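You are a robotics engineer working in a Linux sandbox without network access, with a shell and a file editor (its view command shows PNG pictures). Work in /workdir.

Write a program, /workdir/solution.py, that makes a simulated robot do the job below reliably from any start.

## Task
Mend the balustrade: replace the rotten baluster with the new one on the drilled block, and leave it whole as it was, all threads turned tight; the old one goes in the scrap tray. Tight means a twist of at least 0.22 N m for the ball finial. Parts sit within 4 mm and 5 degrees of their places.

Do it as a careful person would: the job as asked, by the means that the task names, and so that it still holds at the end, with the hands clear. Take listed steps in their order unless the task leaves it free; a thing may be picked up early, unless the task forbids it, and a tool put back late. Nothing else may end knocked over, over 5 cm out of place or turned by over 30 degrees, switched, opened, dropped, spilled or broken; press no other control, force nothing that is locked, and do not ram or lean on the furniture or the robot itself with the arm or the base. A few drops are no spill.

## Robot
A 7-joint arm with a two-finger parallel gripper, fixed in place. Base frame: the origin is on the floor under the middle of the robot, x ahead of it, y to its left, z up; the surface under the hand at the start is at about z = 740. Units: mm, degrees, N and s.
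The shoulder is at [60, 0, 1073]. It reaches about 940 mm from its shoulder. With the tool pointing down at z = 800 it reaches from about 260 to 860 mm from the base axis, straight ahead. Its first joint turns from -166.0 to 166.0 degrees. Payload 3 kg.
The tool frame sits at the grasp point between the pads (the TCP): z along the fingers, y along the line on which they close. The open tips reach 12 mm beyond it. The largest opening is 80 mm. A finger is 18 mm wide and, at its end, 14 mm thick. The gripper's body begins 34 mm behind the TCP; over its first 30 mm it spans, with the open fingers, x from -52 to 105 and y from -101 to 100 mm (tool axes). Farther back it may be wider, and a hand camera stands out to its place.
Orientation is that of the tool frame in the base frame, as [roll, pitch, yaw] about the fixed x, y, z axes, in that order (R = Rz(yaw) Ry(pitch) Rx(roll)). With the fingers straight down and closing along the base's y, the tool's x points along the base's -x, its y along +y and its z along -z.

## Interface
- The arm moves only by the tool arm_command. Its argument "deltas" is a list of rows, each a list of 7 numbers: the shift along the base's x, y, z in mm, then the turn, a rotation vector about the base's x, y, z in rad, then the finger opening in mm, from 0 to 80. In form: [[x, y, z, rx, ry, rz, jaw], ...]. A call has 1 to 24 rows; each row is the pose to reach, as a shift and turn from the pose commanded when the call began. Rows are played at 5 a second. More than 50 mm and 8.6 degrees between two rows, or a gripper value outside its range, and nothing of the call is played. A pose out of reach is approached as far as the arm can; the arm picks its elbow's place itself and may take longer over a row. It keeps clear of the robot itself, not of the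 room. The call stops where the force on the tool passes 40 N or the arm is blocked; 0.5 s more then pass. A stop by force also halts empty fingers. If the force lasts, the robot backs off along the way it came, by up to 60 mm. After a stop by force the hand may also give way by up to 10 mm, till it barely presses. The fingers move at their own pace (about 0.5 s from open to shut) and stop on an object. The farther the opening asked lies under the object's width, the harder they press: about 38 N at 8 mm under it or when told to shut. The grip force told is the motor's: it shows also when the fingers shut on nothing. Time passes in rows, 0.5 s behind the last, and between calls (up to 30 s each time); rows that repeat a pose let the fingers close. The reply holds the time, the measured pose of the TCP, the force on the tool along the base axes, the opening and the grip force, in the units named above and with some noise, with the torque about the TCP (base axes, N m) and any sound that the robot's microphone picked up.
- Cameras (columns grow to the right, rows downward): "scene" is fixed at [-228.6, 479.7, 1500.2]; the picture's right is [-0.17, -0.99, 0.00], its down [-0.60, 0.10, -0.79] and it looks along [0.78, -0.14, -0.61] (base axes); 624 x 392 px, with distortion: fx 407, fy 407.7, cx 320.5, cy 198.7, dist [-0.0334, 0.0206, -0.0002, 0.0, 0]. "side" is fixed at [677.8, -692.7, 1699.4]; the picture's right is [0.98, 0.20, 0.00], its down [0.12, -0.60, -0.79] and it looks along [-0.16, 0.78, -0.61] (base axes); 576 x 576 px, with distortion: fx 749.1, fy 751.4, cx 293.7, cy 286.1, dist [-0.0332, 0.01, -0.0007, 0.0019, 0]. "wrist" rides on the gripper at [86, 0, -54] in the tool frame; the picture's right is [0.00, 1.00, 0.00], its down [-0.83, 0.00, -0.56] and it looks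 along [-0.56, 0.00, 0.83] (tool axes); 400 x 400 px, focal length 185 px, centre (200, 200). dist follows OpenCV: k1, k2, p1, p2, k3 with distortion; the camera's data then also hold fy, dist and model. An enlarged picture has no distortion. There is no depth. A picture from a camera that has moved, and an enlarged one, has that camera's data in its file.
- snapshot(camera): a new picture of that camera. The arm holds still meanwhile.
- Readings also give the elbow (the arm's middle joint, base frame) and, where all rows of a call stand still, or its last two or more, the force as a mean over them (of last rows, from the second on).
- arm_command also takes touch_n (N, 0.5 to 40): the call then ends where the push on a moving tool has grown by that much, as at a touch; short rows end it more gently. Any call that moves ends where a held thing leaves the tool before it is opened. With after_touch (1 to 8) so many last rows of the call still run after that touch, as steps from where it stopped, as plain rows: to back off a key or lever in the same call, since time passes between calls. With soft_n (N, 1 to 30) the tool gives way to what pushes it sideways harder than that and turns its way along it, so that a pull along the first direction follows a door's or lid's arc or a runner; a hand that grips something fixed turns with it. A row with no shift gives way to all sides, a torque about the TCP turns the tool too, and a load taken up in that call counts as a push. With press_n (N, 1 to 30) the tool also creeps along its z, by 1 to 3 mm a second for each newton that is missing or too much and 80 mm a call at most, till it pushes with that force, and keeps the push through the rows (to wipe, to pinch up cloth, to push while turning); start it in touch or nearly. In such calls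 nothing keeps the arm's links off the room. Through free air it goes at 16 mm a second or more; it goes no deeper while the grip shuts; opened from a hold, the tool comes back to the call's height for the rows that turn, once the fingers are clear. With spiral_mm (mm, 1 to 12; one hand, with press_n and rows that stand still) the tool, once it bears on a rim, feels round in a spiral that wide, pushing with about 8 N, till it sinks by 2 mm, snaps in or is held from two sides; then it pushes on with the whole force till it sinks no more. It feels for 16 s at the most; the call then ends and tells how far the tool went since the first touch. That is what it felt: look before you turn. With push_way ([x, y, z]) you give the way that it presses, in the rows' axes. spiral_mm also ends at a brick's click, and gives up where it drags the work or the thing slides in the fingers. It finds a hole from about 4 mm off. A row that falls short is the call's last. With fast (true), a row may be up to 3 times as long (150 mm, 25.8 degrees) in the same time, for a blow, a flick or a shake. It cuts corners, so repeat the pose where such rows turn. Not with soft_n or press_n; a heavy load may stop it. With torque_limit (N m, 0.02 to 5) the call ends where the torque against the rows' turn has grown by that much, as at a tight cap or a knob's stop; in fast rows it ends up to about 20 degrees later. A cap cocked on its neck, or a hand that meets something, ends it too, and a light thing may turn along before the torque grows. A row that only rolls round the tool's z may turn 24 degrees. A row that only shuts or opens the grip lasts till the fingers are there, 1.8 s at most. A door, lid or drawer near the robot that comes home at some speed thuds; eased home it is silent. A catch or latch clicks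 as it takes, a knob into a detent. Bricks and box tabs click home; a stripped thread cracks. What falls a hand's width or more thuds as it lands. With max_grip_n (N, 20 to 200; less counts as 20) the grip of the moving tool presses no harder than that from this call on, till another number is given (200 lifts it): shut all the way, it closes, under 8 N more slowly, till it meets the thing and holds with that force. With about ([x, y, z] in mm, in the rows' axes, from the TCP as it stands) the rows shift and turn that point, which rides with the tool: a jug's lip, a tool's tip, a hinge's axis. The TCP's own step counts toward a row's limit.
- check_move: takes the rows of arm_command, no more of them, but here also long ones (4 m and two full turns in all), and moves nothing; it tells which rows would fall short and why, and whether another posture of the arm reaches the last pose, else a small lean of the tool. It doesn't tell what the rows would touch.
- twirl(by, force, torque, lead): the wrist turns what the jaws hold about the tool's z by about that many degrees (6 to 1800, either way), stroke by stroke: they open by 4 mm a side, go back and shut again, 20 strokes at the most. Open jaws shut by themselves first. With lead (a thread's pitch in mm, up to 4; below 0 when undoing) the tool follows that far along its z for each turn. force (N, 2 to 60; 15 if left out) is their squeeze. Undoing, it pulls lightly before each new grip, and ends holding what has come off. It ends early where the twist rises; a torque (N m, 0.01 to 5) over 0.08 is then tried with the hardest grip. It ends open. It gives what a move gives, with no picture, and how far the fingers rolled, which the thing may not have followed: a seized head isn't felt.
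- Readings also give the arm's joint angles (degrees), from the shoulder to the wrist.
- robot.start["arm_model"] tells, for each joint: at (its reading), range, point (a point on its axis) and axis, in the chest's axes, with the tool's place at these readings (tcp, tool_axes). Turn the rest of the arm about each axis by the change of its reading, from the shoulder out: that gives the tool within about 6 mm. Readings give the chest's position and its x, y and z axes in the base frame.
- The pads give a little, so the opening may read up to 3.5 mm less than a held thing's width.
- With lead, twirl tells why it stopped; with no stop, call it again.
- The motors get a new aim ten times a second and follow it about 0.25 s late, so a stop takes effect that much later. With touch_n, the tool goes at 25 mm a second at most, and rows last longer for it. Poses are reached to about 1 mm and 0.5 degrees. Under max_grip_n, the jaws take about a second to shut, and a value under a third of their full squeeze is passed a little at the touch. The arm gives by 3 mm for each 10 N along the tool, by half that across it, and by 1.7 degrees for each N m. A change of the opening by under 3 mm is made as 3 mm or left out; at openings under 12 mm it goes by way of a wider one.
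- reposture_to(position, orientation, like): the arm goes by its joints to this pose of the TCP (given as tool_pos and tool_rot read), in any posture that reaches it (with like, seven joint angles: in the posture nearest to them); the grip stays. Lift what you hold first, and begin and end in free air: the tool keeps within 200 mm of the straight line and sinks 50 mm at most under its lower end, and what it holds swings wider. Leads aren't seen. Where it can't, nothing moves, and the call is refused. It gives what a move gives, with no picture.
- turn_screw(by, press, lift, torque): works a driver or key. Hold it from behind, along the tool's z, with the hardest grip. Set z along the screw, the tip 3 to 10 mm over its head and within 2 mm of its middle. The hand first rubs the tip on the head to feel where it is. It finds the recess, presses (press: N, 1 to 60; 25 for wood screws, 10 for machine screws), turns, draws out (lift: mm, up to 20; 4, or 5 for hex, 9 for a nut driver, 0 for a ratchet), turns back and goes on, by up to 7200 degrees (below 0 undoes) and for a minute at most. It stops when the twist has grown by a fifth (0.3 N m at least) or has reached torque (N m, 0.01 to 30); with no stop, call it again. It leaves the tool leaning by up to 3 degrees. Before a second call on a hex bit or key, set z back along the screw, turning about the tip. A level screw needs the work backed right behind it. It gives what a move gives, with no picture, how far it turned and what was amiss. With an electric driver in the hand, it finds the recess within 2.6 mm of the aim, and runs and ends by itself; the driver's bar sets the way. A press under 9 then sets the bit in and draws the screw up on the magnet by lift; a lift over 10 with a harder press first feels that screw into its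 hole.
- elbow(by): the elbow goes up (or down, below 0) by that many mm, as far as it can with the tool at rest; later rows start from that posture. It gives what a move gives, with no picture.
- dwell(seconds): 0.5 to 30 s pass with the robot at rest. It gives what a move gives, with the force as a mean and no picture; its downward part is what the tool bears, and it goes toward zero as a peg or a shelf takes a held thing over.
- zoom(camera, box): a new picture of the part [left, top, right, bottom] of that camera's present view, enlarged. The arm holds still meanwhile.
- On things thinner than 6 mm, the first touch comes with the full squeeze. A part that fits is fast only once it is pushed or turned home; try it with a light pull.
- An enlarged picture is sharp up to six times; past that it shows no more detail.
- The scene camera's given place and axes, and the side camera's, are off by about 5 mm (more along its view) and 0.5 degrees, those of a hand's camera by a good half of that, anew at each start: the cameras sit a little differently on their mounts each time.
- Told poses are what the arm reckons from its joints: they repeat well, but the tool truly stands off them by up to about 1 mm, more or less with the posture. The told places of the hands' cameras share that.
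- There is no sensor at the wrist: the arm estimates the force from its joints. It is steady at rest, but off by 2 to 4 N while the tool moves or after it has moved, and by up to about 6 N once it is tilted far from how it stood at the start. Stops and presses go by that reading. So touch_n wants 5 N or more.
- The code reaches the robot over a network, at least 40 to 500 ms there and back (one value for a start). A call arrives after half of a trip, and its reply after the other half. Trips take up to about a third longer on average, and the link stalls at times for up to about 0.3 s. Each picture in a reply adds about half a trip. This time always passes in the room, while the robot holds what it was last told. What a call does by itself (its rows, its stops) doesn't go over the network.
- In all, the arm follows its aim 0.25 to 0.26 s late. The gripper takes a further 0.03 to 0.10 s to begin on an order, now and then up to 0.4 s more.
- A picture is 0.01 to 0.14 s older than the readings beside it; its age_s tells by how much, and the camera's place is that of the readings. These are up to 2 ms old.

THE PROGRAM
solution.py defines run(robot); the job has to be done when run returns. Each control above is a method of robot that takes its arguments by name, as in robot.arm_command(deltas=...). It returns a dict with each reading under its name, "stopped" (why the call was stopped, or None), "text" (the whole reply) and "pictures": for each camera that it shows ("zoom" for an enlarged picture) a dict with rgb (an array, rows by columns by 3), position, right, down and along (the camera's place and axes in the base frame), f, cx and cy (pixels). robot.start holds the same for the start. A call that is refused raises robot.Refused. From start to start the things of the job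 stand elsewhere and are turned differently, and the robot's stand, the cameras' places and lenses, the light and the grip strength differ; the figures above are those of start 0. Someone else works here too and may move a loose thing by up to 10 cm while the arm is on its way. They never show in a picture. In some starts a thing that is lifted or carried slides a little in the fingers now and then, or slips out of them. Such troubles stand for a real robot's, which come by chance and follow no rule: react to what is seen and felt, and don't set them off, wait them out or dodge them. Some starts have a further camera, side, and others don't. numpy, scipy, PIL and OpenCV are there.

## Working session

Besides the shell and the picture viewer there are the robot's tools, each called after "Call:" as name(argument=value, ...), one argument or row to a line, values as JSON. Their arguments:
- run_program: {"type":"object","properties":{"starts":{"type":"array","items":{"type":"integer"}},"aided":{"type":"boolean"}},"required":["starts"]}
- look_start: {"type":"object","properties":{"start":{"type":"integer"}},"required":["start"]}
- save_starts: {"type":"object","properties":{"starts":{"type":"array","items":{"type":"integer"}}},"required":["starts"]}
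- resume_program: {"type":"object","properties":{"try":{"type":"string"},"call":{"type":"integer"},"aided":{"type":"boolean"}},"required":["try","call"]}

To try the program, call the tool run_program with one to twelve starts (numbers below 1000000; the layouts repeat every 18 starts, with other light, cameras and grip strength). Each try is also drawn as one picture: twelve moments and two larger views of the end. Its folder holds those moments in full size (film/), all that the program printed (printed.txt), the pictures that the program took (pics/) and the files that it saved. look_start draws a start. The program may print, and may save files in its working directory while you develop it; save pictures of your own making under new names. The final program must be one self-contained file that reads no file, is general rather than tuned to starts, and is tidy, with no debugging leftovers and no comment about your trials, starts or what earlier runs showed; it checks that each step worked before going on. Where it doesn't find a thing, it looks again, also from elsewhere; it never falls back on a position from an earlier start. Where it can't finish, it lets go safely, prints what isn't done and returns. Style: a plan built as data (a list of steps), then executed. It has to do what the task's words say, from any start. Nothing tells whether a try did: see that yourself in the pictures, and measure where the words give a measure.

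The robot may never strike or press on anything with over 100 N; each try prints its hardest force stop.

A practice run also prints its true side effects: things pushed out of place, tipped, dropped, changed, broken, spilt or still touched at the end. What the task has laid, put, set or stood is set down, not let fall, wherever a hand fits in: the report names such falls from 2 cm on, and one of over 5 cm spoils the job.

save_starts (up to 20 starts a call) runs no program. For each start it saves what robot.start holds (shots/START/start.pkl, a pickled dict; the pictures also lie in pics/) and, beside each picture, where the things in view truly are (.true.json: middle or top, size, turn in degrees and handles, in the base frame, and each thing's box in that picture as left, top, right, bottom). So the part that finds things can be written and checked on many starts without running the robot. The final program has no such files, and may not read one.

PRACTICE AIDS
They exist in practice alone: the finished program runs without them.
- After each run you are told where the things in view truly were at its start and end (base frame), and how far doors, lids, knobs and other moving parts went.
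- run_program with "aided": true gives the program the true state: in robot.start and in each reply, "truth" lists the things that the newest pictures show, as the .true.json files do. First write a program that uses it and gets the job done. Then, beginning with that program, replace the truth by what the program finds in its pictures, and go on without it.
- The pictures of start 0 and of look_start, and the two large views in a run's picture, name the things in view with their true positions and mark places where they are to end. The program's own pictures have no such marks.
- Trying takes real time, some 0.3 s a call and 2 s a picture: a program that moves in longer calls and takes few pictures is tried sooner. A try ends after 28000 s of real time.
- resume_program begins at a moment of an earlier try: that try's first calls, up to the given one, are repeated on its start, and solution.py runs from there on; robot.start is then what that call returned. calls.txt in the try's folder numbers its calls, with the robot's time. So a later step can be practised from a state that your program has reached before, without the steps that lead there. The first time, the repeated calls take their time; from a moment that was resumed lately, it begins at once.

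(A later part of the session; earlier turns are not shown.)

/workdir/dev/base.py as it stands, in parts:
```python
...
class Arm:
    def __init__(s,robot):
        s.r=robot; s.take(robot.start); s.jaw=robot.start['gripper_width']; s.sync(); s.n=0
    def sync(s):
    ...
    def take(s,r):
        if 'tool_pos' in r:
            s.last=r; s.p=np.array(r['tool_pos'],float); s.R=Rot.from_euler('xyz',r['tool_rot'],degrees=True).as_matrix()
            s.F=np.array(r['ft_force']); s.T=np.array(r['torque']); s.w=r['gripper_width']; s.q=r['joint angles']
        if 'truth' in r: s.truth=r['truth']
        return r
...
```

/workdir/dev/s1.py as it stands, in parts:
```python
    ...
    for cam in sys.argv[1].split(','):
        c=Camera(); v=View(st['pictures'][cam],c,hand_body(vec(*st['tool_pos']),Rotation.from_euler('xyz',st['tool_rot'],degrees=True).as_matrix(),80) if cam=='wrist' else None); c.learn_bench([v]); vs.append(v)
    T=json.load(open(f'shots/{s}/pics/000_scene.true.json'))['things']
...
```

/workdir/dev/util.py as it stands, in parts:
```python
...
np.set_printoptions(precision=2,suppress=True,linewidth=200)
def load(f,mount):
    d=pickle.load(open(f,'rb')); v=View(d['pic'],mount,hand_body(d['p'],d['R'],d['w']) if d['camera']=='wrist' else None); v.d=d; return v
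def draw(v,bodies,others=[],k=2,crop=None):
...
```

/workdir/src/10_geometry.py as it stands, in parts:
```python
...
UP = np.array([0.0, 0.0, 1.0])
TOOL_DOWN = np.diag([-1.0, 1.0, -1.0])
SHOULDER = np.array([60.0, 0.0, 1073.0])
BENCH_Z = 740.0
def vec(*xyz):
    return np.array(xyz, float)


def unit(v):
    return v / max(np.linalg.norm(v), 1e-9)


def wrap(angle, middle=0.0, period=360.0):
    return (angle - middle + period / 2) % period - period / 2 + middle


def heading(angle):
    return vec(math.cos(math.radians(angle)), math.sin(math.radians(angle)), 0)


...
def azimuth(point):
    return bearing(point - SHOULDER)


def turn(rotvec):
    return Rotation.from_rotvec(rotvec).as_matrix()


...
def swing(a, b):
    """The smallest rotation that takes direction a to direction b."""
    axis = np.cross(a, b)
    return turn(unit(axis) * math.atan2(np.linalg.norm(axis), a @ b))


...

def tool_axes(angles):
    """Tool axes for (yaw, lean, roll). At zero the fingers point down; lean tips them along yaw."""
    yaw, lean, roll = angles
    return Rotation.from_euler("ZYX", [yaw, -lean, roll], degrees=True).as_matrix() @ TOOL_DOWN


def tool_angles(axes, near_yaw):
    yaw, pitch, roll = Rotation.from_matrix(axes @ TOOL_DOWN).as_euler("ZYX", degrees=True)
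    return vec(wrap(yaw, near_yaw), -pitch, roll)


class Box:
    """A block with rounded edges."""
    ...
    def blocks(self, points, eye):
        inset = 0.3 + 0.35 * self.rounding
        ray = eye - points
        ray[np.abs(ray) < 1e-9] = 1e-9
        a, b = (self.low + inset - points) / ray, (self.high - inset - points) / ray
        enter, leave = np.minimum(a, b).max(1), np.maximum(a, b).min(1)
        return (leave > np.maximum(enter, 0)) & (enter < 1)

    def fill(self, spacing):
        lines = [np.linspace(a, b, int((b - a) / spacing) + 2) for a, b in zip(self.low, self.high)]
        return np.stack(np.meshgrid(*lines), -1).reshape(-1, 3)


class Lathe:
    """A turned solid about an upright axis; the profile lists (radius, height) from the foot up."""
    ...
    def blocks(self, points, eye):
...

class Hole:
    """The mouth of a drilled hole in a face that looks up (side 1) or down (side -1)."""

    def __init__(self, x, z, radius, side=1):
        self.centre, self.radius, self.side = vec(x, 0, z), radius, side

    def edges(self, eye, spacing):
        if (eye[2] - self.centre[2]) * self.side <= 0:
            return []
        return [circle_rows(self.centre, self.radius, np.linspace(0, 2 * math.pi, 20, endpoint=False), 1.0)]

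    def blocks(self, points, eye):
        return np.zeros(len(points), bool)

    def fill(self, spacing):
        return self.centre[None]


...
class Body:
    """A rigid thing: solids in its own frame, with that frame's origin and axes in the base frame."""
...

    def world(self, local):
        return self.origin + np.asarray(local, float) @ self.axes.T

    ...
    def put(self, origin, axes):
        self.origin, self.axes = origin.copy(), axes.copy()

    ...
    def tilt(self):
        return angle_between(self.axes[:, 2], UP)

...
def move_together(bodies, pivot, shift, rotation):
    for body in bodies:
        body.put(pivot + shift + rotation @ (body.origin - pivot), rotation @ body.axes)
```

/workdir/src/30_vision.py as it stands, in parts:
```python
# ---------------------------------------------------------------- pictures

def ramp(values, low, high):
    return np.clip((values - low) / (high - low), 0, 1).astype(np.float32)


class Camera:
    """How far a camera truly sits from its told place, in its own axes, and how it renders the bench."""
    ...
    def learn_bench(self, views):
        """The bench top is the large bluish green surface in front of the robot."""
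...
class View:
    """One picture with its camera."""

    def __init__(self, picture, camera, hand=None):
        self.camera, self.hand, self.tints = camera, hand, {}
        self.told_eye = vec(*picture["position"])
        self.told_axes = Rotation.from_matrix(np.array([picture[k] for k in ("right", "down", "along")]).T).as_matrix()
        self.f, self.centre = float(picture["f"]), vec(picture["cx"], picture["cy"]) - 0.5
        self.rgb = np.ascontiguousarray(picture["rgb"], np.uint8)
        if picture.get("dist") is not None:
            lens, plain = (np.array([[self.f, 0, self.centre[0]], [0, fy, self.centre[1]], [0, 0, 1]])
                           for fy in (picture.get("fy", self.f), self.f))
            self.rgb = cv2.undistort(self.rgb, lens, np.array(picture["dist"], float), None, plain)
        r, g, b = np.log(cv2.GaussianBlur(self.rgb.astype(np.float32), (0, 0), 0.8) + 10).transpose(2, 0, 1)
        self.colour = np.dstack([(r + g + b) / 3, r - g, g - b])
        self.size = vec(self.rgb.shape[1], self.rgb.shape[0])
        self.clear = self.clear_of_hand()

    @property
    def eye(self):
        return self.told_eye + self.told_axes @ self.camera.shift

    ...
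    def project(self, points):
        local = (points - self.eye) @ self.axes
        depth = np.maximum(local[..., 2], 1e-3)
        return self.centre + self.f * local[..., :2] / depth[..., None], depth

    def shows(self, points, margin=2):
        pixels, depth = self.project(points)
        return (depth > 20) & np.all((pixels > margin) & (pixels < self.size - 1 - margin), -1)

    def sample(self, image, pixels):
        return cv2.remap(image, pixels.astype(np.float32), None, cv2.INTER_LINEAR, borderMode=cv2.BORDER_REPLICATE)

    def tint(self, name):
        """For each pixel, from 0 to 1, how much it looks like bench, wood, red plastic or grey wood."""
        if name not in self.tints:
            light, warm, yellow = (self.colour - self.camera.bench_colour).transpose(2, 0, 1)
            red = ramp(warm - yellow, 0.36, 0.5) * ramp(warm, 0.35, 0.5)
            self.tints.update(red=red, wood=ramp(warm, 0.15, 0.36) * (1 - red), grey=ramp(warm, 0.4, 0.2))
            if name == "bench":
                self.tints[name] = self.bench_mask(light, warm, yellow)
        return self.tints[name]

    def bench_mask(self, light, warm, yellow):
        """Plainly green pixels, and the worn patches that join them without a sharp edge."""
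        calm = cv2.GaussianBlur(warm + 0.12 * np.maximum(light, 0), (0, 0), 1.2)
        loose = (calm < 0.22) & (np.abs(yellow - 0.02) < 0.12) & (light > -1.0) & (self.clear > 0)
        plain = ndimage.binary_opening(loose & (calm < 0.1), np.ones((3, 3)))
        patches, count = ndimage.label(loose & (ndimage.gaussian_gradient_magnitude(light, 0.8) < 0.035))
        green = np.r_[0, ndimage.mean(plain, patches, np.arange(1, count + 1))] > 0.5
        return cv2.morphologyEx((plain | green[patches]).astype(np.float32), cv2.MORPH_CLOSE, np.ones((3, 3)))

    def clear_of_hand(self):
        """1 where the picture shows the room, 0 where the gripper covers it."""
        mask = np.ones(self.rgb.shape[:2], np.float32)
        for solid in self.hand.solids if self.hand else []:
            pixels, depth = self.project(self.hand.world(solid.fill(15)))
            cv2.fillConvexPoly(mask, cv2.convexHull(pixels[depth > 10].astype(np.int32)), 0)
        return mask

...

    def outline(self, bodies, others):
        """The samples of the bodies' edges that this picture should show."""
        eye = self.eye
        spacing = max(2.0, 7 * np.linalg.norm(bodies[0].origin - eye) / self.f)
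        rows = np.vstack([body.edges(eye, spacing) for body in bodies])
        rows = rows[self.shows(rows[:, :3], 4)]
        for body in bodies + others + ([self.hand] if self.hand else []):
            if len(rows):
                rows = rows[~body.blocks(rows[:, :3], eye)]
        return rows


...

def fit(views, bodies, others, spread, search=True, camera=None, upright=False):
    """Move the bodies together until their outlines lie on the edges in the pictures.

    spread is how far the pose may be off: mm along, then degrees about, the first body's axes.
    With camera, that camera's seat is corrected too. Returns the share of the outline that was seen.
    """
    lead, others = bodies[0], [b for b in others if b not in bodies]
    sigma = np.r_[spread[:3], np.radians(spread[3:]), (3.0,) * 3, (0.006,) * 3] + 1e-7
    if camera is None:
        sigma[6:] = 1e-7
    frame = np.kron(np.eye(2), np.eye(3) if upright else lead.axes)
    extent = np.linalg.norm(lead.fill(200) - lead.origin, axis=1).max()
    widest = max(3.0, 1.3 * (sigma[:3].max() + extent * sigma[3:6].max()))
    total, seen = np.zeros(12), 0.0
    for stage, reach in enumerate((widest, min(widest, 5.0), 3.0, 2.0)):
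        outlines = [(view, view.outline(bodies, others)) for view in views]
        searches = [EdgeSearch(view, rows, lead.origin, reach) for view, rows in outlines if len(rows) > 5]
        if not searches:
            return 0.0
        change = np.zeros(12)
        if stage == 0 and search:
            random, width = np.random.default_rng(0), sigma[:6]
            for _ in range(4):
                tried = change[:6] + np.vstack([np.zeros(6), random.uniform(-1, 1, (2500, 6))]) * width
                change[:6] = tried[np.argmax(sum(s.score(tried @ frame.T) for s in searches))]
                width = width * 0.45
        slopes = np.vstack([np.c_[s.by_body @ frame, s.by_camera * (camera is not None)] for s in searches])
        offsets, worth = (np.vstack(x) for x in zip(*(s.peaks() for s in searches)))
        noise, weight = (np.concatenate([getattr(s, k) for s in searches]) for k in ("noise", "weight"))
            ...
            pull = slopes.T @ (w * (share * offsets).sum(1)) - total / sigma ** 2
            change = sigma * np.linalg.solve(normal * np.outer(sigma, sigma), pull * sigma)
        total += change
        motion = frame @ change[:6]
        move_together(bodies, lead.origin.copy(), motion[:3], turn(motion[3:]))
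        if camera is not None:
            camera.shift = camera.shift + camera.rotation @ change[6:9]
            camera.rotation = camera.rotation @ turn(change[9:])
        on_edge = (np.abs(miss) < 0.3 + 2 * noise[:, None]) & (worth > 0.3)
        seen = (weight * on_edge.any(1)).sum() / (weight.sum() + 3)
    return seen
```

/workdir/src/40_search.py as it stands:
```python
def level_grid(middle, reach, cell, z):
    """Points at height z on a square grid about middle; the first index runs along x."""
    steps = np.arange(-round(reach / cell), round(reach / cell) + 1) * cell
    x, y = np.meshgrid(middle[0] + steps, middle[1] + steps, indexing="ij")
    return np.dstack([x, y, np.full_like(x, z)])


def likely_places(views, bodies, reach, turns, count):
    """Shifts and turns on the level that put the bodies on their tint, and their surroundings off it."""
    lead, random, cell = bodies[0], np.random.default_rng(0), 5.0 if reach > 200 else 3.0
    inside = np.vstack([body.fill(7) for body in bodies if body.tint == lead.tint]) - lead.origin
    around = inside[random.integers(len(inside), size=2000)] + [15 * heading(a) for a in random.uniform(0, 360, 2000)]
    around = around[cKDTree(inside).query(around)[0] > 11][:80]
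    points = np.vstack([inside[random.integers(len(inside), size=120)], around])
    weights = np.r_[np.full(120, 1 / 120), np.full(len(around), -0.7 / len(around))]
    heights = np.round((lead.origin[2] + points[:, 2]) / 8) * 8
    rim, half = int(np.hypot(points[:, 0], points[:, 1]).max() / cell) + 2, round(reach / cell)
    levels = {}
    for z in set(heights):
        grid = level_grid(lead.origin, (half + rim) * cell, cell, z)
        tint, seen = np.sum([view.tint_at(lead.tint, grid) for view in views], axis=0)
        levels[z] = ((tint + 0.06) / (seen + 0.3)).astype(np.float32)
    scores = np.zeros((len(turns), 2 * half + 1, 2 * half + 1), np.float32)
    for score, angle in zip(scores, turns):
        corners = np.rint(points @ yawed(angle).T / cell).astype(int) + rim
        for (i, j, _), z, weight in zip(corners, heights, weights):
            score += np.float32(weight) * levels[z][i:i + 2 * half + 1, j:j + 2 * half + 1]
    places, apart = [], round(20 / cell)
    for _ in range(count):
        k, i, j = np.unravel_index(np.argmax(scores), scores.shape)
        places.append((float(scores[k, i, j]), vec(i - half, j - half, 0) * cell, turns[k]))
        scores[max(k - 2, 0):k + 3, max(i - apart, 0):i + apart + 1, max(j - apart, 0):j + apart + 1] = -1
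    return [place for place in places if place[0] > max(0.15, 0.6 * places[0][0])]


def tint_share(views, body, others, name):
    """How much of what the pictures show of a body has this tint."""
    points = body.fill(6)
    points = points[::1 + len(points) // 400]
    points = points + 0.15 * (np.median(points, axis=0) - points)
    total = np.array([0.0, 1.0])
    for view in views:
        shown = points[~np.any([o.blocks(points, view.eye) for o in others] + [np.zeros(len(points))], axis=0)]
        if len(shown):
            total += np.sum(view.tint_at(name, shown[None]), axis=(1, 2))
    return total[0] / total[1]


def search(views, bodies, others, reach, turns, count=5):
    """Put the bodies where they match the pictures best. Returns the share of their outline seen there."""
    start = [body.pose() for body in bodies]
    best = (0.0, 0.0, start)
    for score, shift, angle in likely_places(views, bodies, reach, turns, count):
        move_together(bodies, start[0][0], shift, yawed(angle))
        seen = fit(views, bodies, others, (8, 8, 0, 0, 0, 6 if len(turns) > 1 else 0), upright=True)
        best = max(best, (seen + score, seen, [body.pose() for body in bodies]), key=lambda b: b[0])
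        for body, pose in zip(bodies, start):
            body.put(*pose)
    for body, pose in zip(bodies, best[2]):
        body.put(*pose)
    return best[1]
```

```bash
cd /workdir; python3 - <<'E'
s=open('src/10_geometry.py').read()
s=s.replace('''    def fill(self, spacing):
        lines =''','''    def distance(self, points):
        """How far points lie outside the block; below zero inside it."""
        out = np.maximum(self.low - points, points - self.high)
        return np.linalg.norm(np.maximum(out, 0), axis=1) + np.minimum(out.max(1), 0)

    def fill(self, spacing):
        lines =''')
s=s.replace('''class Hole:''','''class Bound(Lathe):
    """A rough hull of a thing whose outline is not used."""

    def edges(self, eye, spacing):
        return []


class Hole:''')
s=s.replace('''    def world(self, local):''','''    def at(self, origin, axes):
        return Body(self.name, self.solids, origin, axes, self.tint)

    def world(self, local):''')
s=s.replace('''def tool_angles(axes, near_yaw):
    yaw, pitch, roll = Rotation.from_matrix(axes @ TOOL_DOWN).as_euler("ZYX", degrees=True)
    return vec(wrap(yaw, near_yaw), -pitch, roll)


''','')
s=s.replace('''def tool_axes(angles):
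    """Tool axes for (yaw, lean, roll). At zero the fingers point down; lean tips them along yaw."""
    yaw, lean, roll = angles
    return Rotation.from_euler("ZYX", [yaw, -lean, roll], degrees=True).as_matrix() @ TOOL_DOWN


''','')
open('src/10_geometry.py','w').write(s)

s=open('src/30_vision.py').read()
s=s.replace("search=True, camera=None, upright=False):","axes=np.eye(3), camera=None):")
s=s.replace("frame = np.kron(np.eye(2), np.eye(3) if upright else lead.axes)","frame = np.kron(np.eye(2), axes)")
s=s.replace("if stage == 0 and search:","if stage == 0:")
s=s.replace('''    spread is how far the pose may be off: mm along, then degrees about, the first body's axes.
    With camera, that camera's seat is corrected too. Returns the share of the outline that was seen.''','''    spread is how far the pose may be off: mm along the axes, then degrees about them. With camera,
    that camera's seat is corrected too. Returns the share of the outline that was seen, counted
    for the direction in which it holds the bodies worst.''')
s=s.replace('''        on_edge = (np.abs(miss) < 0.3 + 2 * noise[:, None]) & (worth > 0.3)
        seen = (weight * on_edge.any(1)).sum() / (weight.sum() + 3)
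    return seen''','''    on_edge = ((np.abs(miss) < 0.3 + 2 * noise[:, None]) & (worth > 0.3)).any(1)
    holds = weight[:, None] * (slopes[:, :3] @ axes.T @ lead.axes) ** 2
    return min(on_edge @ weight / (weight.sum() + 3), ((on_edge @ holds + 4) / (holds.sum(0) + 5)).min())''')
s=s.replace("    total, seen = np.zeros(12), 0.0\n","    total = np.zeros(12)\n")
a=s.index("    def clear_of_hand"); b=s.index("    def outline(self")
s=s[:a]+'''    def clear_of(self, bodies):
        """0 where the gripper or one of the bodies covers the picture, 1 elsewhere."""
        mask = np.ones(self.rgb.shape[:2], np.float32)
        for body in bodies + self.hand:
            for solid in body.solids:
                pixels, depth = self.project(body.world(solid.fill(15)))
                if (depth > 10).any():
                    cv2.fillConvexPoly(mask, cv2.convexHull(pixels[depth > 10].astype(np.int32)), 0)
        return mask

    def tint_at(self, name, points, clear):
        """A tint at a grid of points, and where the picture shows them."""
        pixels = self.project(points)[0]
        seen = self.shows(points) * self.sample(clear, pixels)
        return self.sample(self.tint(name), pixels) * seen, seen

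'''+s[b:]
s=s.replace("        self.clear = self.clear_of_hand()\n","")
s=s.replace("& (self.clear > 0)","& (self.clear_of([]) > 0)")
s=s.replace("def __init__(self, picture, camera, hand=None):","def __init__(self, picture, camera, hand):")
s=s.replace("for body in bodies + others + ([self.hand] if self.hand else []):","for body in bodies + others + self.hand:")
s=s.replace('''            self.tints.update(red=red, wood=ramp(warm, 0.15, 0.36) * (1 - red), grey=ramp(warm, 0.4, 0.2))
            if name == "bench":
                self.tints[name] = self.bench_mask(light, warm, yellow)
''','''            bench = self.bench_mask(light, warm, yellow)
            self.tints = {"bench": bench, "red": red, "wood": ramp(warm, 0.15, 0.36) * (1 - red),
                          "grey": ramp(warm, 0.4, 0.2) * (1 - bench)}
''').replace("if name not in self.tints:","if not self.tints:")
open('src/30_vision.py','w').write(s)

s=open('src/40_search.py').read()
s=s.replace("def likely_places(views, bodies, reach","def likely_places(views, bodies, others, reach").replace("likely_places(views, bodies, reach, turns, count):","likely_places(views, bodies, others, reach, turns, count):")
s=s.replace("    levels = {}\n","    levels, masks = {}, [cv2.erode(view.clear_of(others), np.ones((5, 5))) for view in views]\n")
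s=s.replace("[view.tint_at(lead.tint, grid) for view in views]","[view.tint_at(lead.tint, grid, mask) for view, mask in zip(views, masks)]")
s=s.replace(", upright=True)",")")
a=s.index("def tint_share"); b=s.index("def search(")
s=s[:a]+'''def tint_share(views, body, others, name):
    """How much of what the pictures show of a body has this tint."""
    total = np.array([0.0, 3.0])
    for view in views:
        points = body.fill(6)
        points = points[::1 + len(points) // 300]
        for other in others:
            points = points[~other.blocks(points, view.eye)] if other is not body else points
        if len(points):
            inner = view.clear_of([]) * cv2.erode(view.clear_of([]) - view.clear_of([body]), np.ones((3, 3)))
            total += np.sum(view.tint_at(name, points[None], inner), axis=(1, 2))
    return total[0] / total[1]


'''+s[b:]
s+='''

class Bench:
    """Where the bench top is free, and how high the things on it stand that have no model."""

    MIDDLE, REACH, CELL, TALL = vec(250, 0, 0), 850.0, 10.0, 270.0

    def __init__(self, views, known, z):
        self.z = z
        self.grid = level_grid(self.MIDDLE, self.REACH, self.CELL, z)
        masks = [view.clear_of([]) for view in views]
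        height = np.full(self.grid.shape[:2], self.TALL)
        for level in np.arange(self.TALL - 15, -1, -15):
            open_air = [view.tint_at("bench", self.grid + level * UP, mask)[0] for view, mask in zip(views, masks)]
            height[np.max(open_air, axis=0) > 0.9] = level
        patches, _ = ndimage.label(ndimage.binary_opening(height == 0, np.ones((5, 5))))
        large = (np.bincount(patches.ravel()) > 150)[patches] & (patches > 0)
        top = cv2.fillConvexPoly(np.zeros(large.shape, np.uint8), cv2.convexHull(np.argwhere(large)[:, ::-1]), 1) > 0
        height[self.distance_to(known) < 30] = 0
        height = ndimage.grey_opening(height, 2)
        self.room = ndimage.distance_transform_edt(top & (height == 0)) * self.CELL
        radius = np.linalg.norm(self.grid[..., :2] - SHOULDER[:2], axis=2)
        height[(ndimage.distance_transform_edt(top) < 3) & (radius < 760) | (radius > 1000)] = 0
        self.height = height
        flank = ndimage.minimum_filter(height, 3)
        self.points = np.vstack([(self.grid + level * UP)[(height >= level) & (flank < level + 15)]
                                 for level in np.arange(15, self.TALL + 1, 15)])

    def cells(self, points):
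        index = np.rint((points[..., :2] - self.grid[0, 0, :2]) / self.CELL).astype(int)
        return tuple(np.moveaxis(np.clip(index, 0, len(self.grid) - 1), -1, 0))

    def distance_to(self, bodies):
        """For each cell, how far it lies from the ground that the bodies cover."""
        open_ground = np.ones(self.grid.shape[:2], bool)
        for body in bodies:
            open_ground[self.cells(body.fill(7))] = False
        return ndimage.distance_transform_edt(open_ground) * self.CELL
'''
open('src/40_search.py','w').write(s)
E
cat > src/20_parts.py <<'E'
# ---------------------------------------------------------------- the parts (mm)

STUD_X = (-135.0, 135.0)
SOCKET_X = (-81.0, -27.0, 27.0, 81.0)
SILL_TOP, POST_TOP, STUD_TOP = 36.0, 166.0, 211.0
SHOULDER_Z, TIP_Z = 65.0, 77.5          # a baluster's shoulders and tenon tips, from its middle
FINIAL_FOOT = 28.8                      # from the middle of the ball down to the finial's foot
THREAD_PITCH, THREAD_DEPTH = 1.25, 7.5
BLOCK_TOP, TRAY_FLOOR = 24.0, 4.0

HALF_BALUSTER = [(11.2, 1.2), (10.5, 2.6), (7, 6.4), (8.2, 16), (13, 41), (12.3, 47.4), (8.2, 53.2), (11.4, 56.2),
                 (11.4, SHOULDER_Z), (6.1, SHOULDER_Z + 0.01), (6.1, 71), (5.4, 73.5), (3.5, TIP_Z)]


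class Kind:
    """A sort of part: its solids, and how it is gripped.

    foot: from its origin down to where it stands; grip: from its origin up to the grip;
    width: between the pads; opening: of the fingers on their way to it; depth: of its seat.
    """

    def __init__(self, solids, tint="wood", foot=0.0, grip=0.0, width=0.0, opening=0.0, depth=0.0):
        self.solids, self.tint = solids, tint
        self.foot, self.grip, self.width, self.opening, self.depth = foot, grip, width, opening, depth
        self.round = isinstance(solids[0], Lathe)
        points = np.vstack([solid.fill(5) for solid in solids])
        self.hull = Box(points.min(0), points.max(0))


SILL = Kind([Box((-165, -42.5, 0), (165, 42.5, SILL_TOP))]
            + [Box((x - 17, -17, SILL_TOP), (x + 17, 17, POST_TOP)) for x in STUD_X]
            + [Lathe([(4, POST_TOP), (4, STUD_TOP - 2), (2.9, STUD_TOP)], x) for x in STUD_X]
            + [Hole(x, SILL_TOP, 6.5) for x in SOCKET_X])
BALUSTER = Kind([Lathe([(r, -z) for r, z in HALF_BALUSTER[::-1]] + HALF_BALUSTER)],
                foot=TIP_Z, grip=54, width=24.5, opening=42, depth=12.5)
DRILLED_RAIL = Kind([Box((-160, -19, -7), (160, 19, 7))]
                    + [Hole(x, 7, 5) for x in STUD_X] + [Hole(x, 7, 6.5) for x in SOCKET_X],
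                    foot=7, grip=8, width=38, opening=62, depth=45)
HANDRAIL = Kind([Box((-172.5, -25, -11), (172.5, 25, 11), 2.0)] + [Hole(x, 11, 5) for x in STUD_X],
                foot=11, grip=4, width=50, opening=74, depth=31)
FINIAL = Kind([Lathe([(14.2, -FINIAL_FOOT), (14.2, -23.3), (7.4, -16.8), (8.4, -14.5), (13.7, -10.2), (16.7, -2.7),
                      (16.7, 2.7), (13.5, 10.6), (8.1, 14.7), (2.3, 16.8)])],
              foot=FINIAL_FOOT, width=33.5, opening=52, depth=2)
BLOCK = Kind([Bound([(48, 0), (48, BLOCK_TOP)])], tint="grey")
TRAY = Kind([Box((-59, -104, 0), (59, 104, 29), 1.5)], tint="red")


class Part(Body):
    """A thing of the job. base is the part that carries it, home its place on the sill."""

    def __init__(self, name, kind, home=None):
        super().__init__(name, kind.solids, tint=kind.tint)
        self.kind, self.home, self.base = kind, home, None

    def set_on(self, base, place):
        self.base = base
        self.put(base.world(place), base.axes)

    def grip_point(self):
        return self.world(self.kind.grip * UP)


E
cat > src/50_arm.py <<'E'


# ---------------------------------------------------------------- the arm

MAX_STRETCH = 706.0


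class Trouble(Exception):
    """A step did not work out."""


class Dropped(Trouble):
    """The part has left the fingers."""


class Pose:
    """A place of the tool. At zero angles the fingers point down; lean tips them along the yaw."""

    def __init__(self, position, yaw, lean=0.0, roll=0.0):
        self.position, self.yaw, self.lean, self.roll = vec(*position), yaw, lean, roll
        self.angles = vec(yaw, lean, roll)
        self.axes = Rotation.from_euler("ZYX", [yaw, -lean, roll], degrees=True).as_matrix() @ TOOL_DOWN

    @staticmethod
    def of(position, axes, near_yaw=None):
        """The pose with these axes; of its yaws, the one within the wrist's range or nearest near_yaw."""
        yaw, pitch, roll = Rotation.from_matrix(axes @ TOOL_DOWN).as_euler("ZYX", degrees=True)
        return Pose(position, wrap(yaw, azimuth(position) + 45 if near_yaw is None else near_yaw), -pitch, roll)

    def shifted(self, shift):
        return Pose(self.position + shift, *self.angles)

    def backed(self, distance):
        return self.shifted(-distance * self.axes[:, 2])

    def line_to(self, goal, step, angle_step=8.0):
        shift, change = goal.position - self.position, goal.angles - self.angles
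        count = max(1, math.ceil(np.linalg.norm(shift) / step), math.ceil(np.linalg.norm(change) / angle_step))
        return [Pose(self.position + t * shift, *(self.angles + t * change)) for t in np.arange(1, count + 1) / count]

    def wrist(self):
        """The middle of the wrist, and the way from the tool's axis to it."""
        along = self.axes[:, 2]
        behind = self.position - 207 * along
        inward = unit(np.cross(along, np.cross(SHOULDER - behind, along)))
        return behind + 88 * inward, inward

    def stretch(self):
        return np.linalg.norm(self.wrist()[0] - SHOULDER)

    def forearm(self):
        """The forearm's direction, with the elbow up."""
        span = self.wrist()[0] - SHOULDER
        length = np.linalg.norm(span)
        dip = math.acos(np.clip((392.8 ** 2 + length ** 2 - 326.6 ** 2) / (2 * 392.8 * length), -1, 1)) + 0.21
        return turn(dip * unit(np.cross(UP, span))) @ span / length

    def strain(self):
        """0 where the arm takes this pose with ease; it grows near the limits of its joints."""
        stretch, forearm = self.stretch(), self.forearm()
        across = unit(np.cross(UP, self.wrist()[0] - SHOULDER))
        bend = math.degrees(math.asin(np.cross(forearm, self.axes[:, 2]) @ across)) if forearm[2] < -0.3 else 90
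        twist = abs(self.yaw - azimuth(self.position) - 45)
        return (4 * max(0, stretch - MAX_STRETCH + 4) + max(0, 320 - stretch) + max(0, 10 - bend)
                + 4 * max(0, -15 - bend) + 4 * max(0, twist - 142))

    def within_reach(self):
        """This pose, drawn in or pushed out as far as the arm needs."""
        pose, outward = self, heading(azimuth(self.position))
        for _ in range(100):
            stretch = pose.stretch()
            if 300 <= stretch <= MAX_STRETCH:
                break
            pose = pose.shifted(outward * (5 if stretch < 300 else -5))
        return pose


def finger_boxes(opening, sizes):
    return [Box((-x, min(side * (opening / 2 + y) for y in ys), z0), (x, max(side * (opening / 2 + y) for y in ys), z1))
            for side in (-1, 1) for x, ys, (z0, z1) in sizes]


def hand_in_view(position, axes, opening):
    """What of the gripper hides things from its own camera."""
    fingers = finger_boxes(opening, [(11, (-1.5, 16), (-14, 14)), (13, (3, 24), (-24, -5)), (14, (8, 34), (-40, -16))])
    return Body("hand", [Box((-40, -110, -110), (17, 110, -33))] + fingers, position, axes)


def arm_bodies(pose, opening):
    """Fingers, gripper with camera, wrist and forearm as blocks, to keep them clear of things."""
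    (wrist, inward), forearm, along = pose.wrist(), pose.forearm(), pose.axes[:, 2]
    across = unit(np.cross(UP, forearm))
    fingers = finger_boxes(opening, [(9, (0, 14), (-18, 12)), (11, (0, 24), (-34, -18))])
    gripper = [Box((-52, -101, -110), (35, 101, -34)), Box((30, -30, -100), (108, 30, -34)),
               Box((-70, -70, -260), (70, 70, -110))]
    return [Body("fingers", fingers, pose.position, pose.axes), Body("gripper", gripper, pose.position, pose.axes),
            Body("wrist", [Box((-130, -125, -60), (55, 125, 55))], wrist, np.c_[inward, np.cross(along, inward), along]),
            Body("forearm", [Box((-250, -125, -55), (0, 125, 55))], wrist,
                 np.c_[forearm, across, np.cross(forearm, across)])]


class Arm:
    """Moves the tool. aim is the commanded pose, tool the measured one; a held part goes with the tool."""

    def __init__(self, robot):
        self.robot, self.held, self.hold = robot, None, None
        self.read(robot.start, azimuth(vec(*robot.start["tool_pos"])) - robot.start["joint angles"][6])
        self.aim, self.jaw = self.tool, self.opening

    def read(self, reply, near_yaw):
        axes = Rotation.from_euler("xyz", reply["tool_rot"], degrees=True).as_matrix()
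        self.tool = Pose.of(vec(*reply["tool_pos"]), axes, near_yaw)
        self.force, self.twist, self.opening = vec(*reply["ft_force"]), reply["torque"][2], reply["gripper_width"]
        if self.held:
            self.held.put(*self.carried(self.tool))

    def rows(self, poses):
        return [[*map(float, pose.position - self.aim.position),
                 *map(float, Rotation.from_matrix(pose.axes @ self.aim.axes.T).as_rotvec()), float(self.jaw)]
                for pose in poses]

    def play(self, poses, **options):
        """Go through the poses. Returns why the arm stopped short, or None."""
        for first in range(0, len(poses), 24):
            part = poses[first:first + 24]
            reply = self.robot.arm_command(deltas=self.rows(part), **options)
            self.read(reply, azimuth(vec(*reply["tool_pos"])) + 45)
            stopped = reply["stopped"]
            off = np.linalg.norm(self.tool.position - part[-1].position)
            if not stopped and (off > 4 + np.linalg.norm(self.force) / 3 or abs(self.tool.yaw - part[-1].yaw) > 4):
                stopped = "the pose was not reached"
            self.aim = self.tool if stopped else part[-1]
            if self.held and self.opening < self.held.kind.width - 6:
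                part, self.held = self.held, None
                raise Dropped(f"the {part.name} slipped out")
            if stopped:
                return stopped
        return None

    def follow(self, poses):
        stopped = self.play(poses)
        if stopped:
            raise Trouble(f"the arm was stopped ({stopped})")

    def move(self, goal, step=20.0, angle_step=8.0):
        self.follow(self.aim.line_to(goal, step, angle_step))

    def feel(self, goal, force=6.0):
        """Move slowly to goal. Returns whether something was touched on the way."""
        return self.play(self.aim.line_to(goal, 10.0, 4.0), touch_n=force) is not None

    def set_jaw(self, opening, **options):
        if abs(opening - self.jaw) > 1 or options:
            self.jaw = opening
            self.play([self.aim], **options)

    def take_hold(self, part):
        """From now on the part goes with the tool, as it lies to it now."""
        self.held = part
        self.hold = (part.origin - self.tool.position) @ self.tool.axes, self.tool.axes.T @ part.axes

    def let_go(self, opening):
        self.held = None
        self.set_jaw(opening)

    def carried(self, pose):
        """Where the held part is with the tool at pose."""
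        return pose.position + pose.axes @ self.hold[0], pose.axes @ self.hold[1]

    def pose_for(self, origin, yaw):
        """The pose at about this yaw in which the held part stands upright at origin."""
        axes = Pose(origin, yaw, self.tool.lean).axes
        axes = swing(axes @ self.hold[1][:, 2], UP) @ axes
        return Pose.of(origin - axes @ self.hold[0], axes, yaw)


class Eyes:
    """Takes the pictures."""

    def __init__(self, robot, arm):
        self.robot, self.arm = robot, arm
        self.cameras = {name: Camera() for name in robot.start["pictures"]}
        self.first = [self.view(name, picture) for name, picture in robot.start["pictures"].items()]
        for view in self.first:
            view.camera.learn_bench([view])

    def view(self, name, picture):
        tool = self.arm.tool
        hand = [hand_in_view(tool.position, tool.axes, self.arm.opening)] if name == "wrist" else []
        return View(picture, self.cameras[name], hand)

    def snapshot(self, name):
        return self.view(name, self.robot.snapshot(camera=name)["pictures"][name])

    def all_round(self):
        return [self.snapshot(name) for name in self.cameras]

    def close_up(self, bodies):
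        """The wrist camera's picture of the bodies, enlarged as far as they fit."""
        tool = self.arm.tool
        points = np.vstack([body.fill(30) for body in bodies]) - tool.position
        local = (points @ tool.axes - [86, 0, -54]) @ np.array([[0, 1, 0], [-0.83, 0, -0.56], [-0.56, 0, 0.83]]).T
        depth = np.maximum(local[:, 2:], 20)
        pixels, margin = 200 + 185 * local[:, :2] / depth, 185 * 20 / depth
        low, high = np.clip((pixels - margin).min(0), 0, 400), np.clip((pixels + margin).max(0), 0, 400)
        size = int(max(100, *(high - low)))
        if size > 320:
            return self.snapshot("wrist")
        left, top = (int(v) for v in np.clip((low + high - size) / 2, 0, 400 - size))
        reply = self.robot.zoom(camera="wrist", box=[left, top, left + size, top + size])
        return self.view("wrist", reply["pictures"]["zoom"])
E
cat > src/60_job.py <<'E'


# ---------------------------------------------------------------- finding things and getting about

TRAVEL_HEIGHT = 285.0       # over the bench, for the lowest point of the hand and its load
GOOD_FIT = 0.55
LEVEL = (0.3, 0.3)          # how far, in degrees, a standing thing may be off the level


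class Workplace:
    """The things on the bench as the cameras show them, and safe ways among them."""

    def __init__(self, robot):
        self.arm = Arm(robot)
        self.eyes = Eyes(robot, self.arm)
        self.sill, self.tray, self.block = Part("sill", SILL), Part("tray", TRAY), Part("block", BLOCK)
        self.balusters = [Part("baluster", BALUSTER, vec(x, 0, SILL_TOP + SHOULDER_Z)) for x in SOCKET_X]
        self.parts = {part.name: part for part in (
            Part("drilled rail", DRILLED_RAIL, vec(0, 0, POST_TOP + 7)),
            Part("handrail", HANDRAIL, vec(0, 0, POST_TOP + 25)),
            Part("first finial", FINIAL, vec(STUD_X[0], 0, POST_TOP + 36 + FINIAL_FOOT)),
            Part("second finial", FINIAL, vec(STUD_X[1], 0, POST_TOP + 36 + FINIAL_FOOT)))}
        self.things = [self.sill] + self.balusters + list(self.parts.values())
        self.sill.origin = vec(*Bench.MIDDLE[:2], BENCH_Z)
        for part in self.things[1:]:
            part.set_on(self.sill, part.home)
        self.bench, self.cloud = None, {}

    def group(self, part):
        """The parts that stand and move together with this one, the carrying one first."""
        base = part.base or part
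        return [base] + [thing for thing in self.things if thing.base is base]

    def besides(self, parts):
        return [thing for thing in self.things if thing not in parts]

    def obstacles(self, ignore):
        things = self.besides(list(ignore) + [self.arm.held])
        for thing in things:
            if thing not in self.cloud:
                self.cloud[thing] = thing.local(thing.fill(10))
        return np.vstack([thing.world(self.cloud[thing]) for thing in things]
                         + ([self.bench.points] if self.bench else []))

    def moving_bodies(self, pose, opening):
        held = self.arm.held
        return arm_bodies(pose, opening) + ([Body(held.name, [held.kind.hull], *self.arm.carried(pose))] if held else [])

    def clearance(self, pose, points, opening=None, load=True):
        """The least distance, up to 40 mm, of the arm at pose from the points and from the bench top."""
        bodies = self.moving_bodies(pose, self.arm.jaw if opening is None else opening)
        points = points[np.abs(points[:, :2] - pose.position[:2]).max(1) < 420]
        least = min(40.0, bodies[1].fill(999)[:, 2].min() - BENCH_Z + 15)
        for body in bodies if load else bodies[:4]:
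            near = body.local(points[points[:, 2] > body.fill(999)[:, 2].min() - 40])
            if len(near):
                least = min(least, *(box.distance(near).min() for box in body.solids))
        return least

    def worth(self, pose, points, opening=None):
        """How good a pose is to grip or let go in."""
        return self.clearance(pose, points, opening, load=False) - pose.strain()

    def route(self, goal):
        """The poses that lead to goal: straight if that is short and clear, else over the top of all things."""
        start, points = self.arm.aim, self.obstacles([])
        straight = start.line_to(goal, 20.0)
        wanted = min(25, self.clearance(start, points), self.clearance(goal, points)) - 2
        if np.linalg.norm((goal.position - start.position)[:2]) < 160:
            if all(self.clearance(pose, points) >= wanted for pose in straight):
                return straight
        hang = max(pose.position[2] - body.fill(999)[:, 2].min()
                   for pose in start.line_to(goal, 999, 15) + [start] for body in self.moving_bodies(pose, 80))
        ends = [vec(azimuth(p.position), np.linalg.norm((p.position - SHOULDER)[:2]),
                    max(p.position[2], BENCH_Z + TRAVEL_HEIGHT + hang), *p.angles) for p in (start, goal)]
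        ways = []
        for t in np.linspace(0, 1, 2 + int(abs(ends[1][0] - ends[0][0]) / 20)):
            bearing_now, radius, z, *angles = ends[0] + t * (ends[1] - ends[0])
            ways.append(Pose(SHOULDER * [1, 1, 0] + radius * heading(bearing_now) + z * UP, *angles).within_reach())
        poses = [start]
        for way in ways:
            poses += [pose.within_reach() for pose in poses[-1].line_to(way, 40.0)]
        return poses[1:] + poses[-1].line_to(goal, 20.0)

    def travel(self, goal):
        self.arm.follow(self.route(goal))

    def look_from_above(self, point, height, twist=0.0):
        """Bring the wrist camera this high over the bench and have it face point."""
        yaw = azimuth(point) + twist
        position = point * [1, 1, 0] + (BENCH_Z + height) * UP
        self.travel(Pose(position - 0.25 * (position[2] - point[2]) * heading(yaw), yaw, -8).within_reach())

    def seek(self, views, parts, reach, turns):
        """Search for parts around their present place. Returns whether they were found; else they stay."""
        poses = [part.pose() for part in parts]
        if search(views, parts, self.besides(parts), reach, turns, count=8) > GOOD_FIT - 0.15:
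            return True
        for part, pose in zip(parts, poses):
            part.put(*pose)
        return False

    def confirm(self, views, parts, spread):
        """Fit parts near their present place. Returns whether they were seen there; else they stay."""
        poses = [part.pose() for part in parts]
        if fit(views, parts, self.things, spread) > GOOD_FIT:
            return True
        for part, pose in zip(parts, poses):
            part.put(*pose)
        return False

    def locate(self, part):
        """Look where a part is now, searching from other places if need be. Returns whether it had moved."""
        group, before = self.group(part), part.fill(999)
        shown = [part] if part.base is self.block else group
        views = [self.eyes.close_up(shown)]
        found = self.confirm(views, group, (5, 5, 0.5, 0, 0, 1.5))
        if found and part.base is self.sill:
            found = self.confirm(views, [part], (1.5, 1.5, 0.5, *LEVEL, 0.5))
        if found:
            return np.abs(part.fill(999) - before).max() > 8
        turns = [0.0] if group[0].kind.round and part.tilt() < 10 else np.arange(-45, 46, 5.0)
        for twist in (None, 0, 90, -90):
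            if twist is not None:
                self.look_from_above(part.origin, 400, twist)
            if self.seek(self.eyes.all_round(), shown + [p for p in group if p not in shown], 140, turns):
                return True
        raise Trouble(f"the {part.name} is not to be seen")

    def find_things(self):
        """Find the balustrade, the tray and the new baluster, and set the cameras right on the balustrade."""
        views, half_turn = list(self.eyes.first), np.arange(0, 180, 7.5)
        new = self.parts["new baluster"] = Part("new baluster", BALUSTER)
        self.tray.origin, new.origin = self.sill.origin.copy(), self.sill.origin + (BLOCK_TOP + SHOULDER_Z) * UP

        def find(parts, turns):
            for side in (None, 0, 50, -50, 100):
                if side is not None:
                    self.look_from_above(SHOULDER * [1, 1, 0] + 600 * heading(side) + BENCH_Z * UP, 480)
                    views.extend(self.eyes.all_round())
                if self.seek(views, parts, 800, turns):
                    return
            raise Trouble(f"the {parts[0].name} was not found")

        frame = self.group(self.sill)
        find(frame, half_turn)
        close = []
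        for height, twist in ((480, 0), (350, -80), (350, 30), (350, 140)):
            self.look_from_above(self.sill.origin + 130 * UP, height, twist)
            self.locate(self.sill)
            close.append(self.eyes.snapshot("wrist"))
        if fit(close, frame, [], (3, 3, 1.5, 0.1, 0.1, 1), camera=self.eyes.cameras["wrist"]) < GOOD_FIT:
            raise Trouble("the balustrade does not look as it should")
        for view in self.eyes.first:
            if not view.hand:
                fit([view], frame, [], (8, 8, 8, 0, 0, 0), camera=None)
        views += close
        find([self.tray], half_turn)
        self.things.append(self.tray)
        find([new], [0.0])
        self.block.origin = new.origin - (BLOCK_TOP + SHOULDER_Z) * UP
        new.set_on(self.block, (BLOCK_TOP + SHOULDER_Z) * UP)
        self.things += [self.block, new]
        self.seen = close

    def map_bench(self):
        """Look the bench over for free places and for what is in the way."""
        sides = [azimuth(thing.origin) for thing in (self.sill, self.tray, self.block)]
        low, high = min(sides) - 15, max(sides) + 10
        for side in np.linspace(low, high, 2 + int((high - low) / 40)):
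            self.look_from_above(SHOULDER * [1, 1, 0] + 680 * heading(side) + BENCH_Z * UP, 470)
            self.seen.append(self.eyes.snapshot("wrist"))
        self.eyes.cameras["wrist"].learn_bench(self.seen)
        self.bench = Bench(self.seen, self.things, self.sill.origin[2])
E
cat > dev/p1.py <<'E'

def run(robot):
    import pickle
    rec=[]
    ov=Eyes.view
    def view(self,name,pic):
        v=ov(self,name,pic); t=self.arm.tool; rec.append(dict(pic=pic,p=t.position,R=t.axes,w=self.arm.opening,camera=name)); return v
    Eyes.view=view
    W=Workplace(robot)
    try:
        W.find_things(); W.map_bench()
        c=W.eyes.cameras['wrist']
        print(W.sill.origin,W.sill.yaw(),W.tray.origin,W.block.origin,c.shift,np.degrees(Rotation.from_matrix(c.rotation).as_rotvec()))
    finally: pickle.dump(rec,open('rec.pkl','wb'))
E
sed -i "s/def load(f,mount):/def mkview(d,cam): return View(d['pic'],cam,[hand_in_view(d['p'],d['R'],d['w'])] if d['camera']=='wrist' else [])\ndef load(f,mount):/; s/v=View(d\['pic'\],mount,hand_body(d\['p'\],d\['R'\],d\['w'\]) if d\['camera'\]=='wrist' else None)/v=mkview(d,mount)/" dev/util.py
cat > dev/s2.py <<'E'
exec(open('/workdir/dev/util.py').read())
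import time
class R: pass
for s in range(18):
    r=R(); r.start=pickle.load(open(f'shots/{s}/start.pkl','rb'))
    if len(sys.argv)>1: del r.start['pictures']['side']
    T=json.load(open(f'shots/{s}/pics/000_scene.true.json'))['things']+json.load(open(f'shots/{s}/pics/000_side.true.json'))['things']
    W=Workplace(r); vs=W.eyes.first; ht=np.arange(0,180,7.5); t0=time.time()
    a=search(vs,W.group(W.sill),[],800,ht,8); tr=[t for t in T if t['name']=='balustrade sill'][0]
    o='%2d'%s+' bal %.2f %s %.1f |'%(a,np.round(W.sill.origin[:2]-tr['centre'][:2]),wrap(W.sill.yaw()-tr['yaw'],0,180))
    W.tray.origin=vec(250,0,740); a=search(vs,[W.tray],W.things,800,ht,8); tr=[t for t in T if t['name']=='scrap tray'][0]
    o+=' tray %.2f %s %.1f |'%(a,np.round(W.tray.origin[:2]-tr['top'][:2]),wrap(W.tray.yaw()-tr['yaw'],0,180))
    C=[Part('n',BALUSTER)]; C[0].origin=vec(250,0,829); tr=[t for t in T if t['name']=='baluster' and t['centre'][2]<835][0]
    p=likely_places(vs,C,W.things+[W.tray],800,[0],4); a=search(vs,C,W.things+[W.tray],800,[0],8)
    o+=' new %.2f %s %s'%(a,np.round([q[0] for q in p],2),np.round(C[0].origin[:2]-tr['centre'][:2]))
    print(o,'%.1fs'%(time.time()-t0))
E
python3 dev/s2.py noside
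```

```text
 0 bal 0.70 [ 1. -0.] 0.3 | tray 0.59 [-5.  2.] -0.0 | new 0.69 [0.52 0.38 0.38 0.36] [ 2. -0.] 3.9s
 1 bal 0.69 [3. 4.] 0.5 | tray 0.63 [1. 2.] 0.5 | new 0.59 [0.53 0.39 0.39 0.35] [2. 4.] 4.2s
 2 bal 0.81 [-13.  10.] 0.3 | tray 0.60 [ 2. -1.] 0.1 | new 0.56 [0.46 0.32 0.3 ] [-15.  14.] 3.8s
 3 bal 0.60 [  4. -14.] -0.5 | tray 0.90 [  1. -11.] -0.8 | new 0.82 [0.48 0.4  0.39 0.39] [  4. -14.] 3.9s
 4 bal 0.52 [ 6. -5.] 0.1 | tray 0.64 [ 5. -5.] -0.4 | new 0.61 [0.57] [ 4. -4.] 3.7s
 5 bal 0.54 [-2.  6.] -0.1 | tray 0.76 [-1.  4.] -0.5 | new 0.74 [0.56 0.34 0.34] [-948. -765.] 3.6s
 6 bal 0.42 [ 1. 18.] -0.4 | tray 0.51 [-14. -13.] 0.2 | new 0.43 [0.55 0.38 0.37 0.37] [-4.  4.] 3.8s
 7 bal 0.53 [-18.  20.] 0.6 | tray 0.67 [-16.  15.] -0.2 | new 0.34 [0.51 0.4  0.34 0.34] [ 2. 14.] 3.4s
 8 bal 0.57 [3. 5.] -1.2 | tray 0.85 [0. 3.] 0.1 | new 0.53 [0.53 0.33] [-1.  5.] 3.7s
 9 bal 0.67 [3. 4.] 0.5 | tray 0.86 [-0.  2.] 0.5 | new 0.61 [0.51 0.32 0.32 0.31] [1. 4.] 3.6s
10 bal 0.60 [0. 0.] -0.0 | tray 0.56 [-2.  3.] 1.8 | new 0.62 [0.49] [2. 1.] 3.5s
11 bal 0.51 [-19.  -9.] -0.4 | tray 0.43 [-13.  -8.] 4.7 | new 0.42 [0.5  0.35] [-7.  2.] 3.6s
12 bal 0.46 [-1.  2.] 0.1 | tray 0.52 [-2. -0.] 0.3 | new 0.48 [0.33 0.3  0.26 0.25] [ 36. -11.] 4.1s
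13 bal 0.47 [-11.   1.] -0.4 | tray 0.78 [-4. -0.] 0.7 | new 0.60 [0.4  0.34 0.29 0.26] [-7. -1.] 4.2sTraceback (most recent call last):
  File "/workdir/dev/s2.py", line 11, in <module>
    W.tray.origin=vec(250,0,740); a=search(vs,[W.tray],W.things,800,ht,8); tr=[t for t in T if t['name']=='scrap tray'][0]
                                                                              ~~~~~~~~~~~~~~~~~~~~~~~~~~~~~~~~~~~~~~~~~^^^
IndexError: list index out of range
```

```bash
cd /workdir; python3 - <<'E'
s=open('src/60_job.py').read()
a=s.index("    def seek(self"); b=s.index("    def confirm(self")
s=s[:a]+'''    def seek(self, views, parts, reach, turns, enough=GOOD_FIT):
        """Search for parts around their present place. Returns whether they were found; else they stay."""
        poses = [part.pose() for part in parts]
        if search(views, parts, self.besides(parts), reach, turns, count=8) > enough:
            return True
        for part, pose in zip(parts, poses):
            part.put(*pose)
        return False

'''+s[b:]
a=s.index("    def locate(self")
s=s[:a]+'''    def locate(self, part):
        """Look where a part is now, searching from other places if need be. Returns whether it had moved."""
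        before = part.fill(999)
        group = sorted(self.group(part), key=lambda thing: thing is self.block)
        views = [self.eyes.close_up(group)]
        found = self.confirm(views, group, (5, 5, 0.5, 0, 0, 1.5))
        if found and part.base is self.sill:
            found = self.confirm(views, [part], (1.5, 1.5, 0.5, *LEVEL, 0.5))
        if found:
            return np.abs(part.fill(999) - before).max() > 8
        turns = [0.0] if group[0].kind.round and part.tilt() < 10 else np.arange(-45, 46, 5.0)
        for twist in (None, 0, 90, -90):
            if twist is not None:
                self.look_from_above(part.origin, 400, twist)
            if self.seek([self.eyes.snapshot("wrist")], group, 140, turns):
                return True
        raise Trouble(f"the {part.name} is not to be seen")

    def sweep(self, twist):
        """Wrist pictures along that stretch of the bench which lies within reach."""
        sides = np.arange(-150, 151, 5.0)
        ring = np.array([[around_robot(side, radius) for side in sides] for radius in range(400, 751, 25)])
        bench = np.max([view.tint_at("bench", ring, view.clear_of([]))[0] for view in self.eyes.first], axis=0)
        sides = np.r_[sides[bench.sum(0) > 3], azimuth(self.sill.origin)]
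        views = []
        for side in np.linspace(sides.min() + 10, sides.max() - 10, 2 + int(np.ptp(sides) / 50)):
            self.look_from_above(around_robot(side, 680), 470, twist)
            views.append(self.eyes.snapshot("wrist"))
        return views

    def find_balustrade(self):
        """Find the balustrade, and set the wrist camera right by looking at it from several sides."""
        frame, views = self.group(self.sill), self.eyes.first
        for twist in (0, 90, None):
            self.sill.base = None
            move_together(frame, self.sill.origin, (Bench.MIDDLE - self.sill.origin) * [1, 1, 0], np.eye(3))
            if self.seek(views, frame, 800, HALF_TURN, enough=0.3):
                self.look_from_above(self.sill.origin + 130 * UP, 480)
                self.views = [self.eyes.snapshot("wrist")]
                if self.seek(self.views, frame, 140, np.arange(-20, 21, 5.0)):
                    break
            if twist is None:
                raise Trouble("the balustrade was not found")
            views = self.sweep(twist)
        for twist in (140, 30, -80):
            self.look_from_above(self.sill.origin + 130 * UP, 350, twist)
            self.views.append(self.eyes.snapshot("wrist"))
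        if fit(self.views, frame, [], (4, 4, 1.5, 0.1, 0.1, 1), camera=self.eyes.cameras["wrist"]) < GOOD_FIT:
            raise Trouble("the balustrade does not look as it should")

    def survey(self):
        """Find the tray and the new baluster, the free places on the bench, and what is in the way."""
        new = self.parts["new baluster"] = Part("new baluster", BALUSTER)
        self.block.origin = self.tray.origin = vec(*Bench.MIDDLE[:2], self.sill.origin[2])
        new.set_on(self.block, (BLOCK_TOP + SHOULDER_Z) * UP)
        missing = [([self.tray], HALF_TURN), ([new, self.block], [0.0])]
        for twist in (0, 90, -60):
            self.views += self.sweep(twist)
            self.eyes.cameras["wrist"].learn_bench(self.views)
            for parts, turns in list(missing):
                if self.seek(self.views, parts, 800, turns):
                    self.things += parts
                    missing.remove((parts, turns))
            if not missing:
                self.bench = Bench(self.views, self.things, self.sill.origin[2])
                return
        raise Trouble(f"the {missing[0][0][0].name} was not found")
'''
s=s.replace("            self.sill.base = None\n","")
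s=s.replace("self.bench, self.cloud = None, {}","self.bench, self.views, self.cloud = None, [], {}")
s=s.replace("LEVEL = (0.3","HALF_TURN = np.arange(0, 180, 7.5)\nLEVEL = (0.3")
s=s.replace("Pose(SHOULDER * [1, 1, 0] + radius * heading(bearing_now) + z * UP, *angles)","Pose(around_robot(side, radius, z), *angles)").replace("bearing_now, radius","side, radius")
open('src/60_job.py','w').write(s)
s=open('src/10_geometry.py').read()
s=s.replace('''def turn(rotvec):''','''def around_robot(side, radius, z=BENCH_Z):
    return SHOULDER * [1, 1, 0] + radius * heading(side) + z * UP


def turn(rotvec):''')
open('src/10_geometry.py','w').write(s)
s=open('src/40_search.py').read()
s=s.replace("    places, apart = [], round(20 / cell)\n","    away = np.linalg.norm((level_grid(lead.origin, half * cell, cell, 0) - SHOULDER)[..., :2], axis=2)\n    scores[:, (away < 200) | (away > 1000)] = -1\n    places, apart = [], round(20 / cell)\n")
open('src/40_search.py','w').write(s)
s=open('src/50_arm.py').read()
s=s.replace('''    def all_round(self):
        return [self.snapshot(name) for name in self.cameras]

''','')
open('src/50_arm.py','w').write(s)
E
sed -i 's/W.find_things(); W.map_bench()/W.find_balustrade(); W.survey()/' dev/p1.py; cat src/[1-9]*.py dev/p1.py > solution.py; python3 -c "import solution"
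```

```text
(no output)
```

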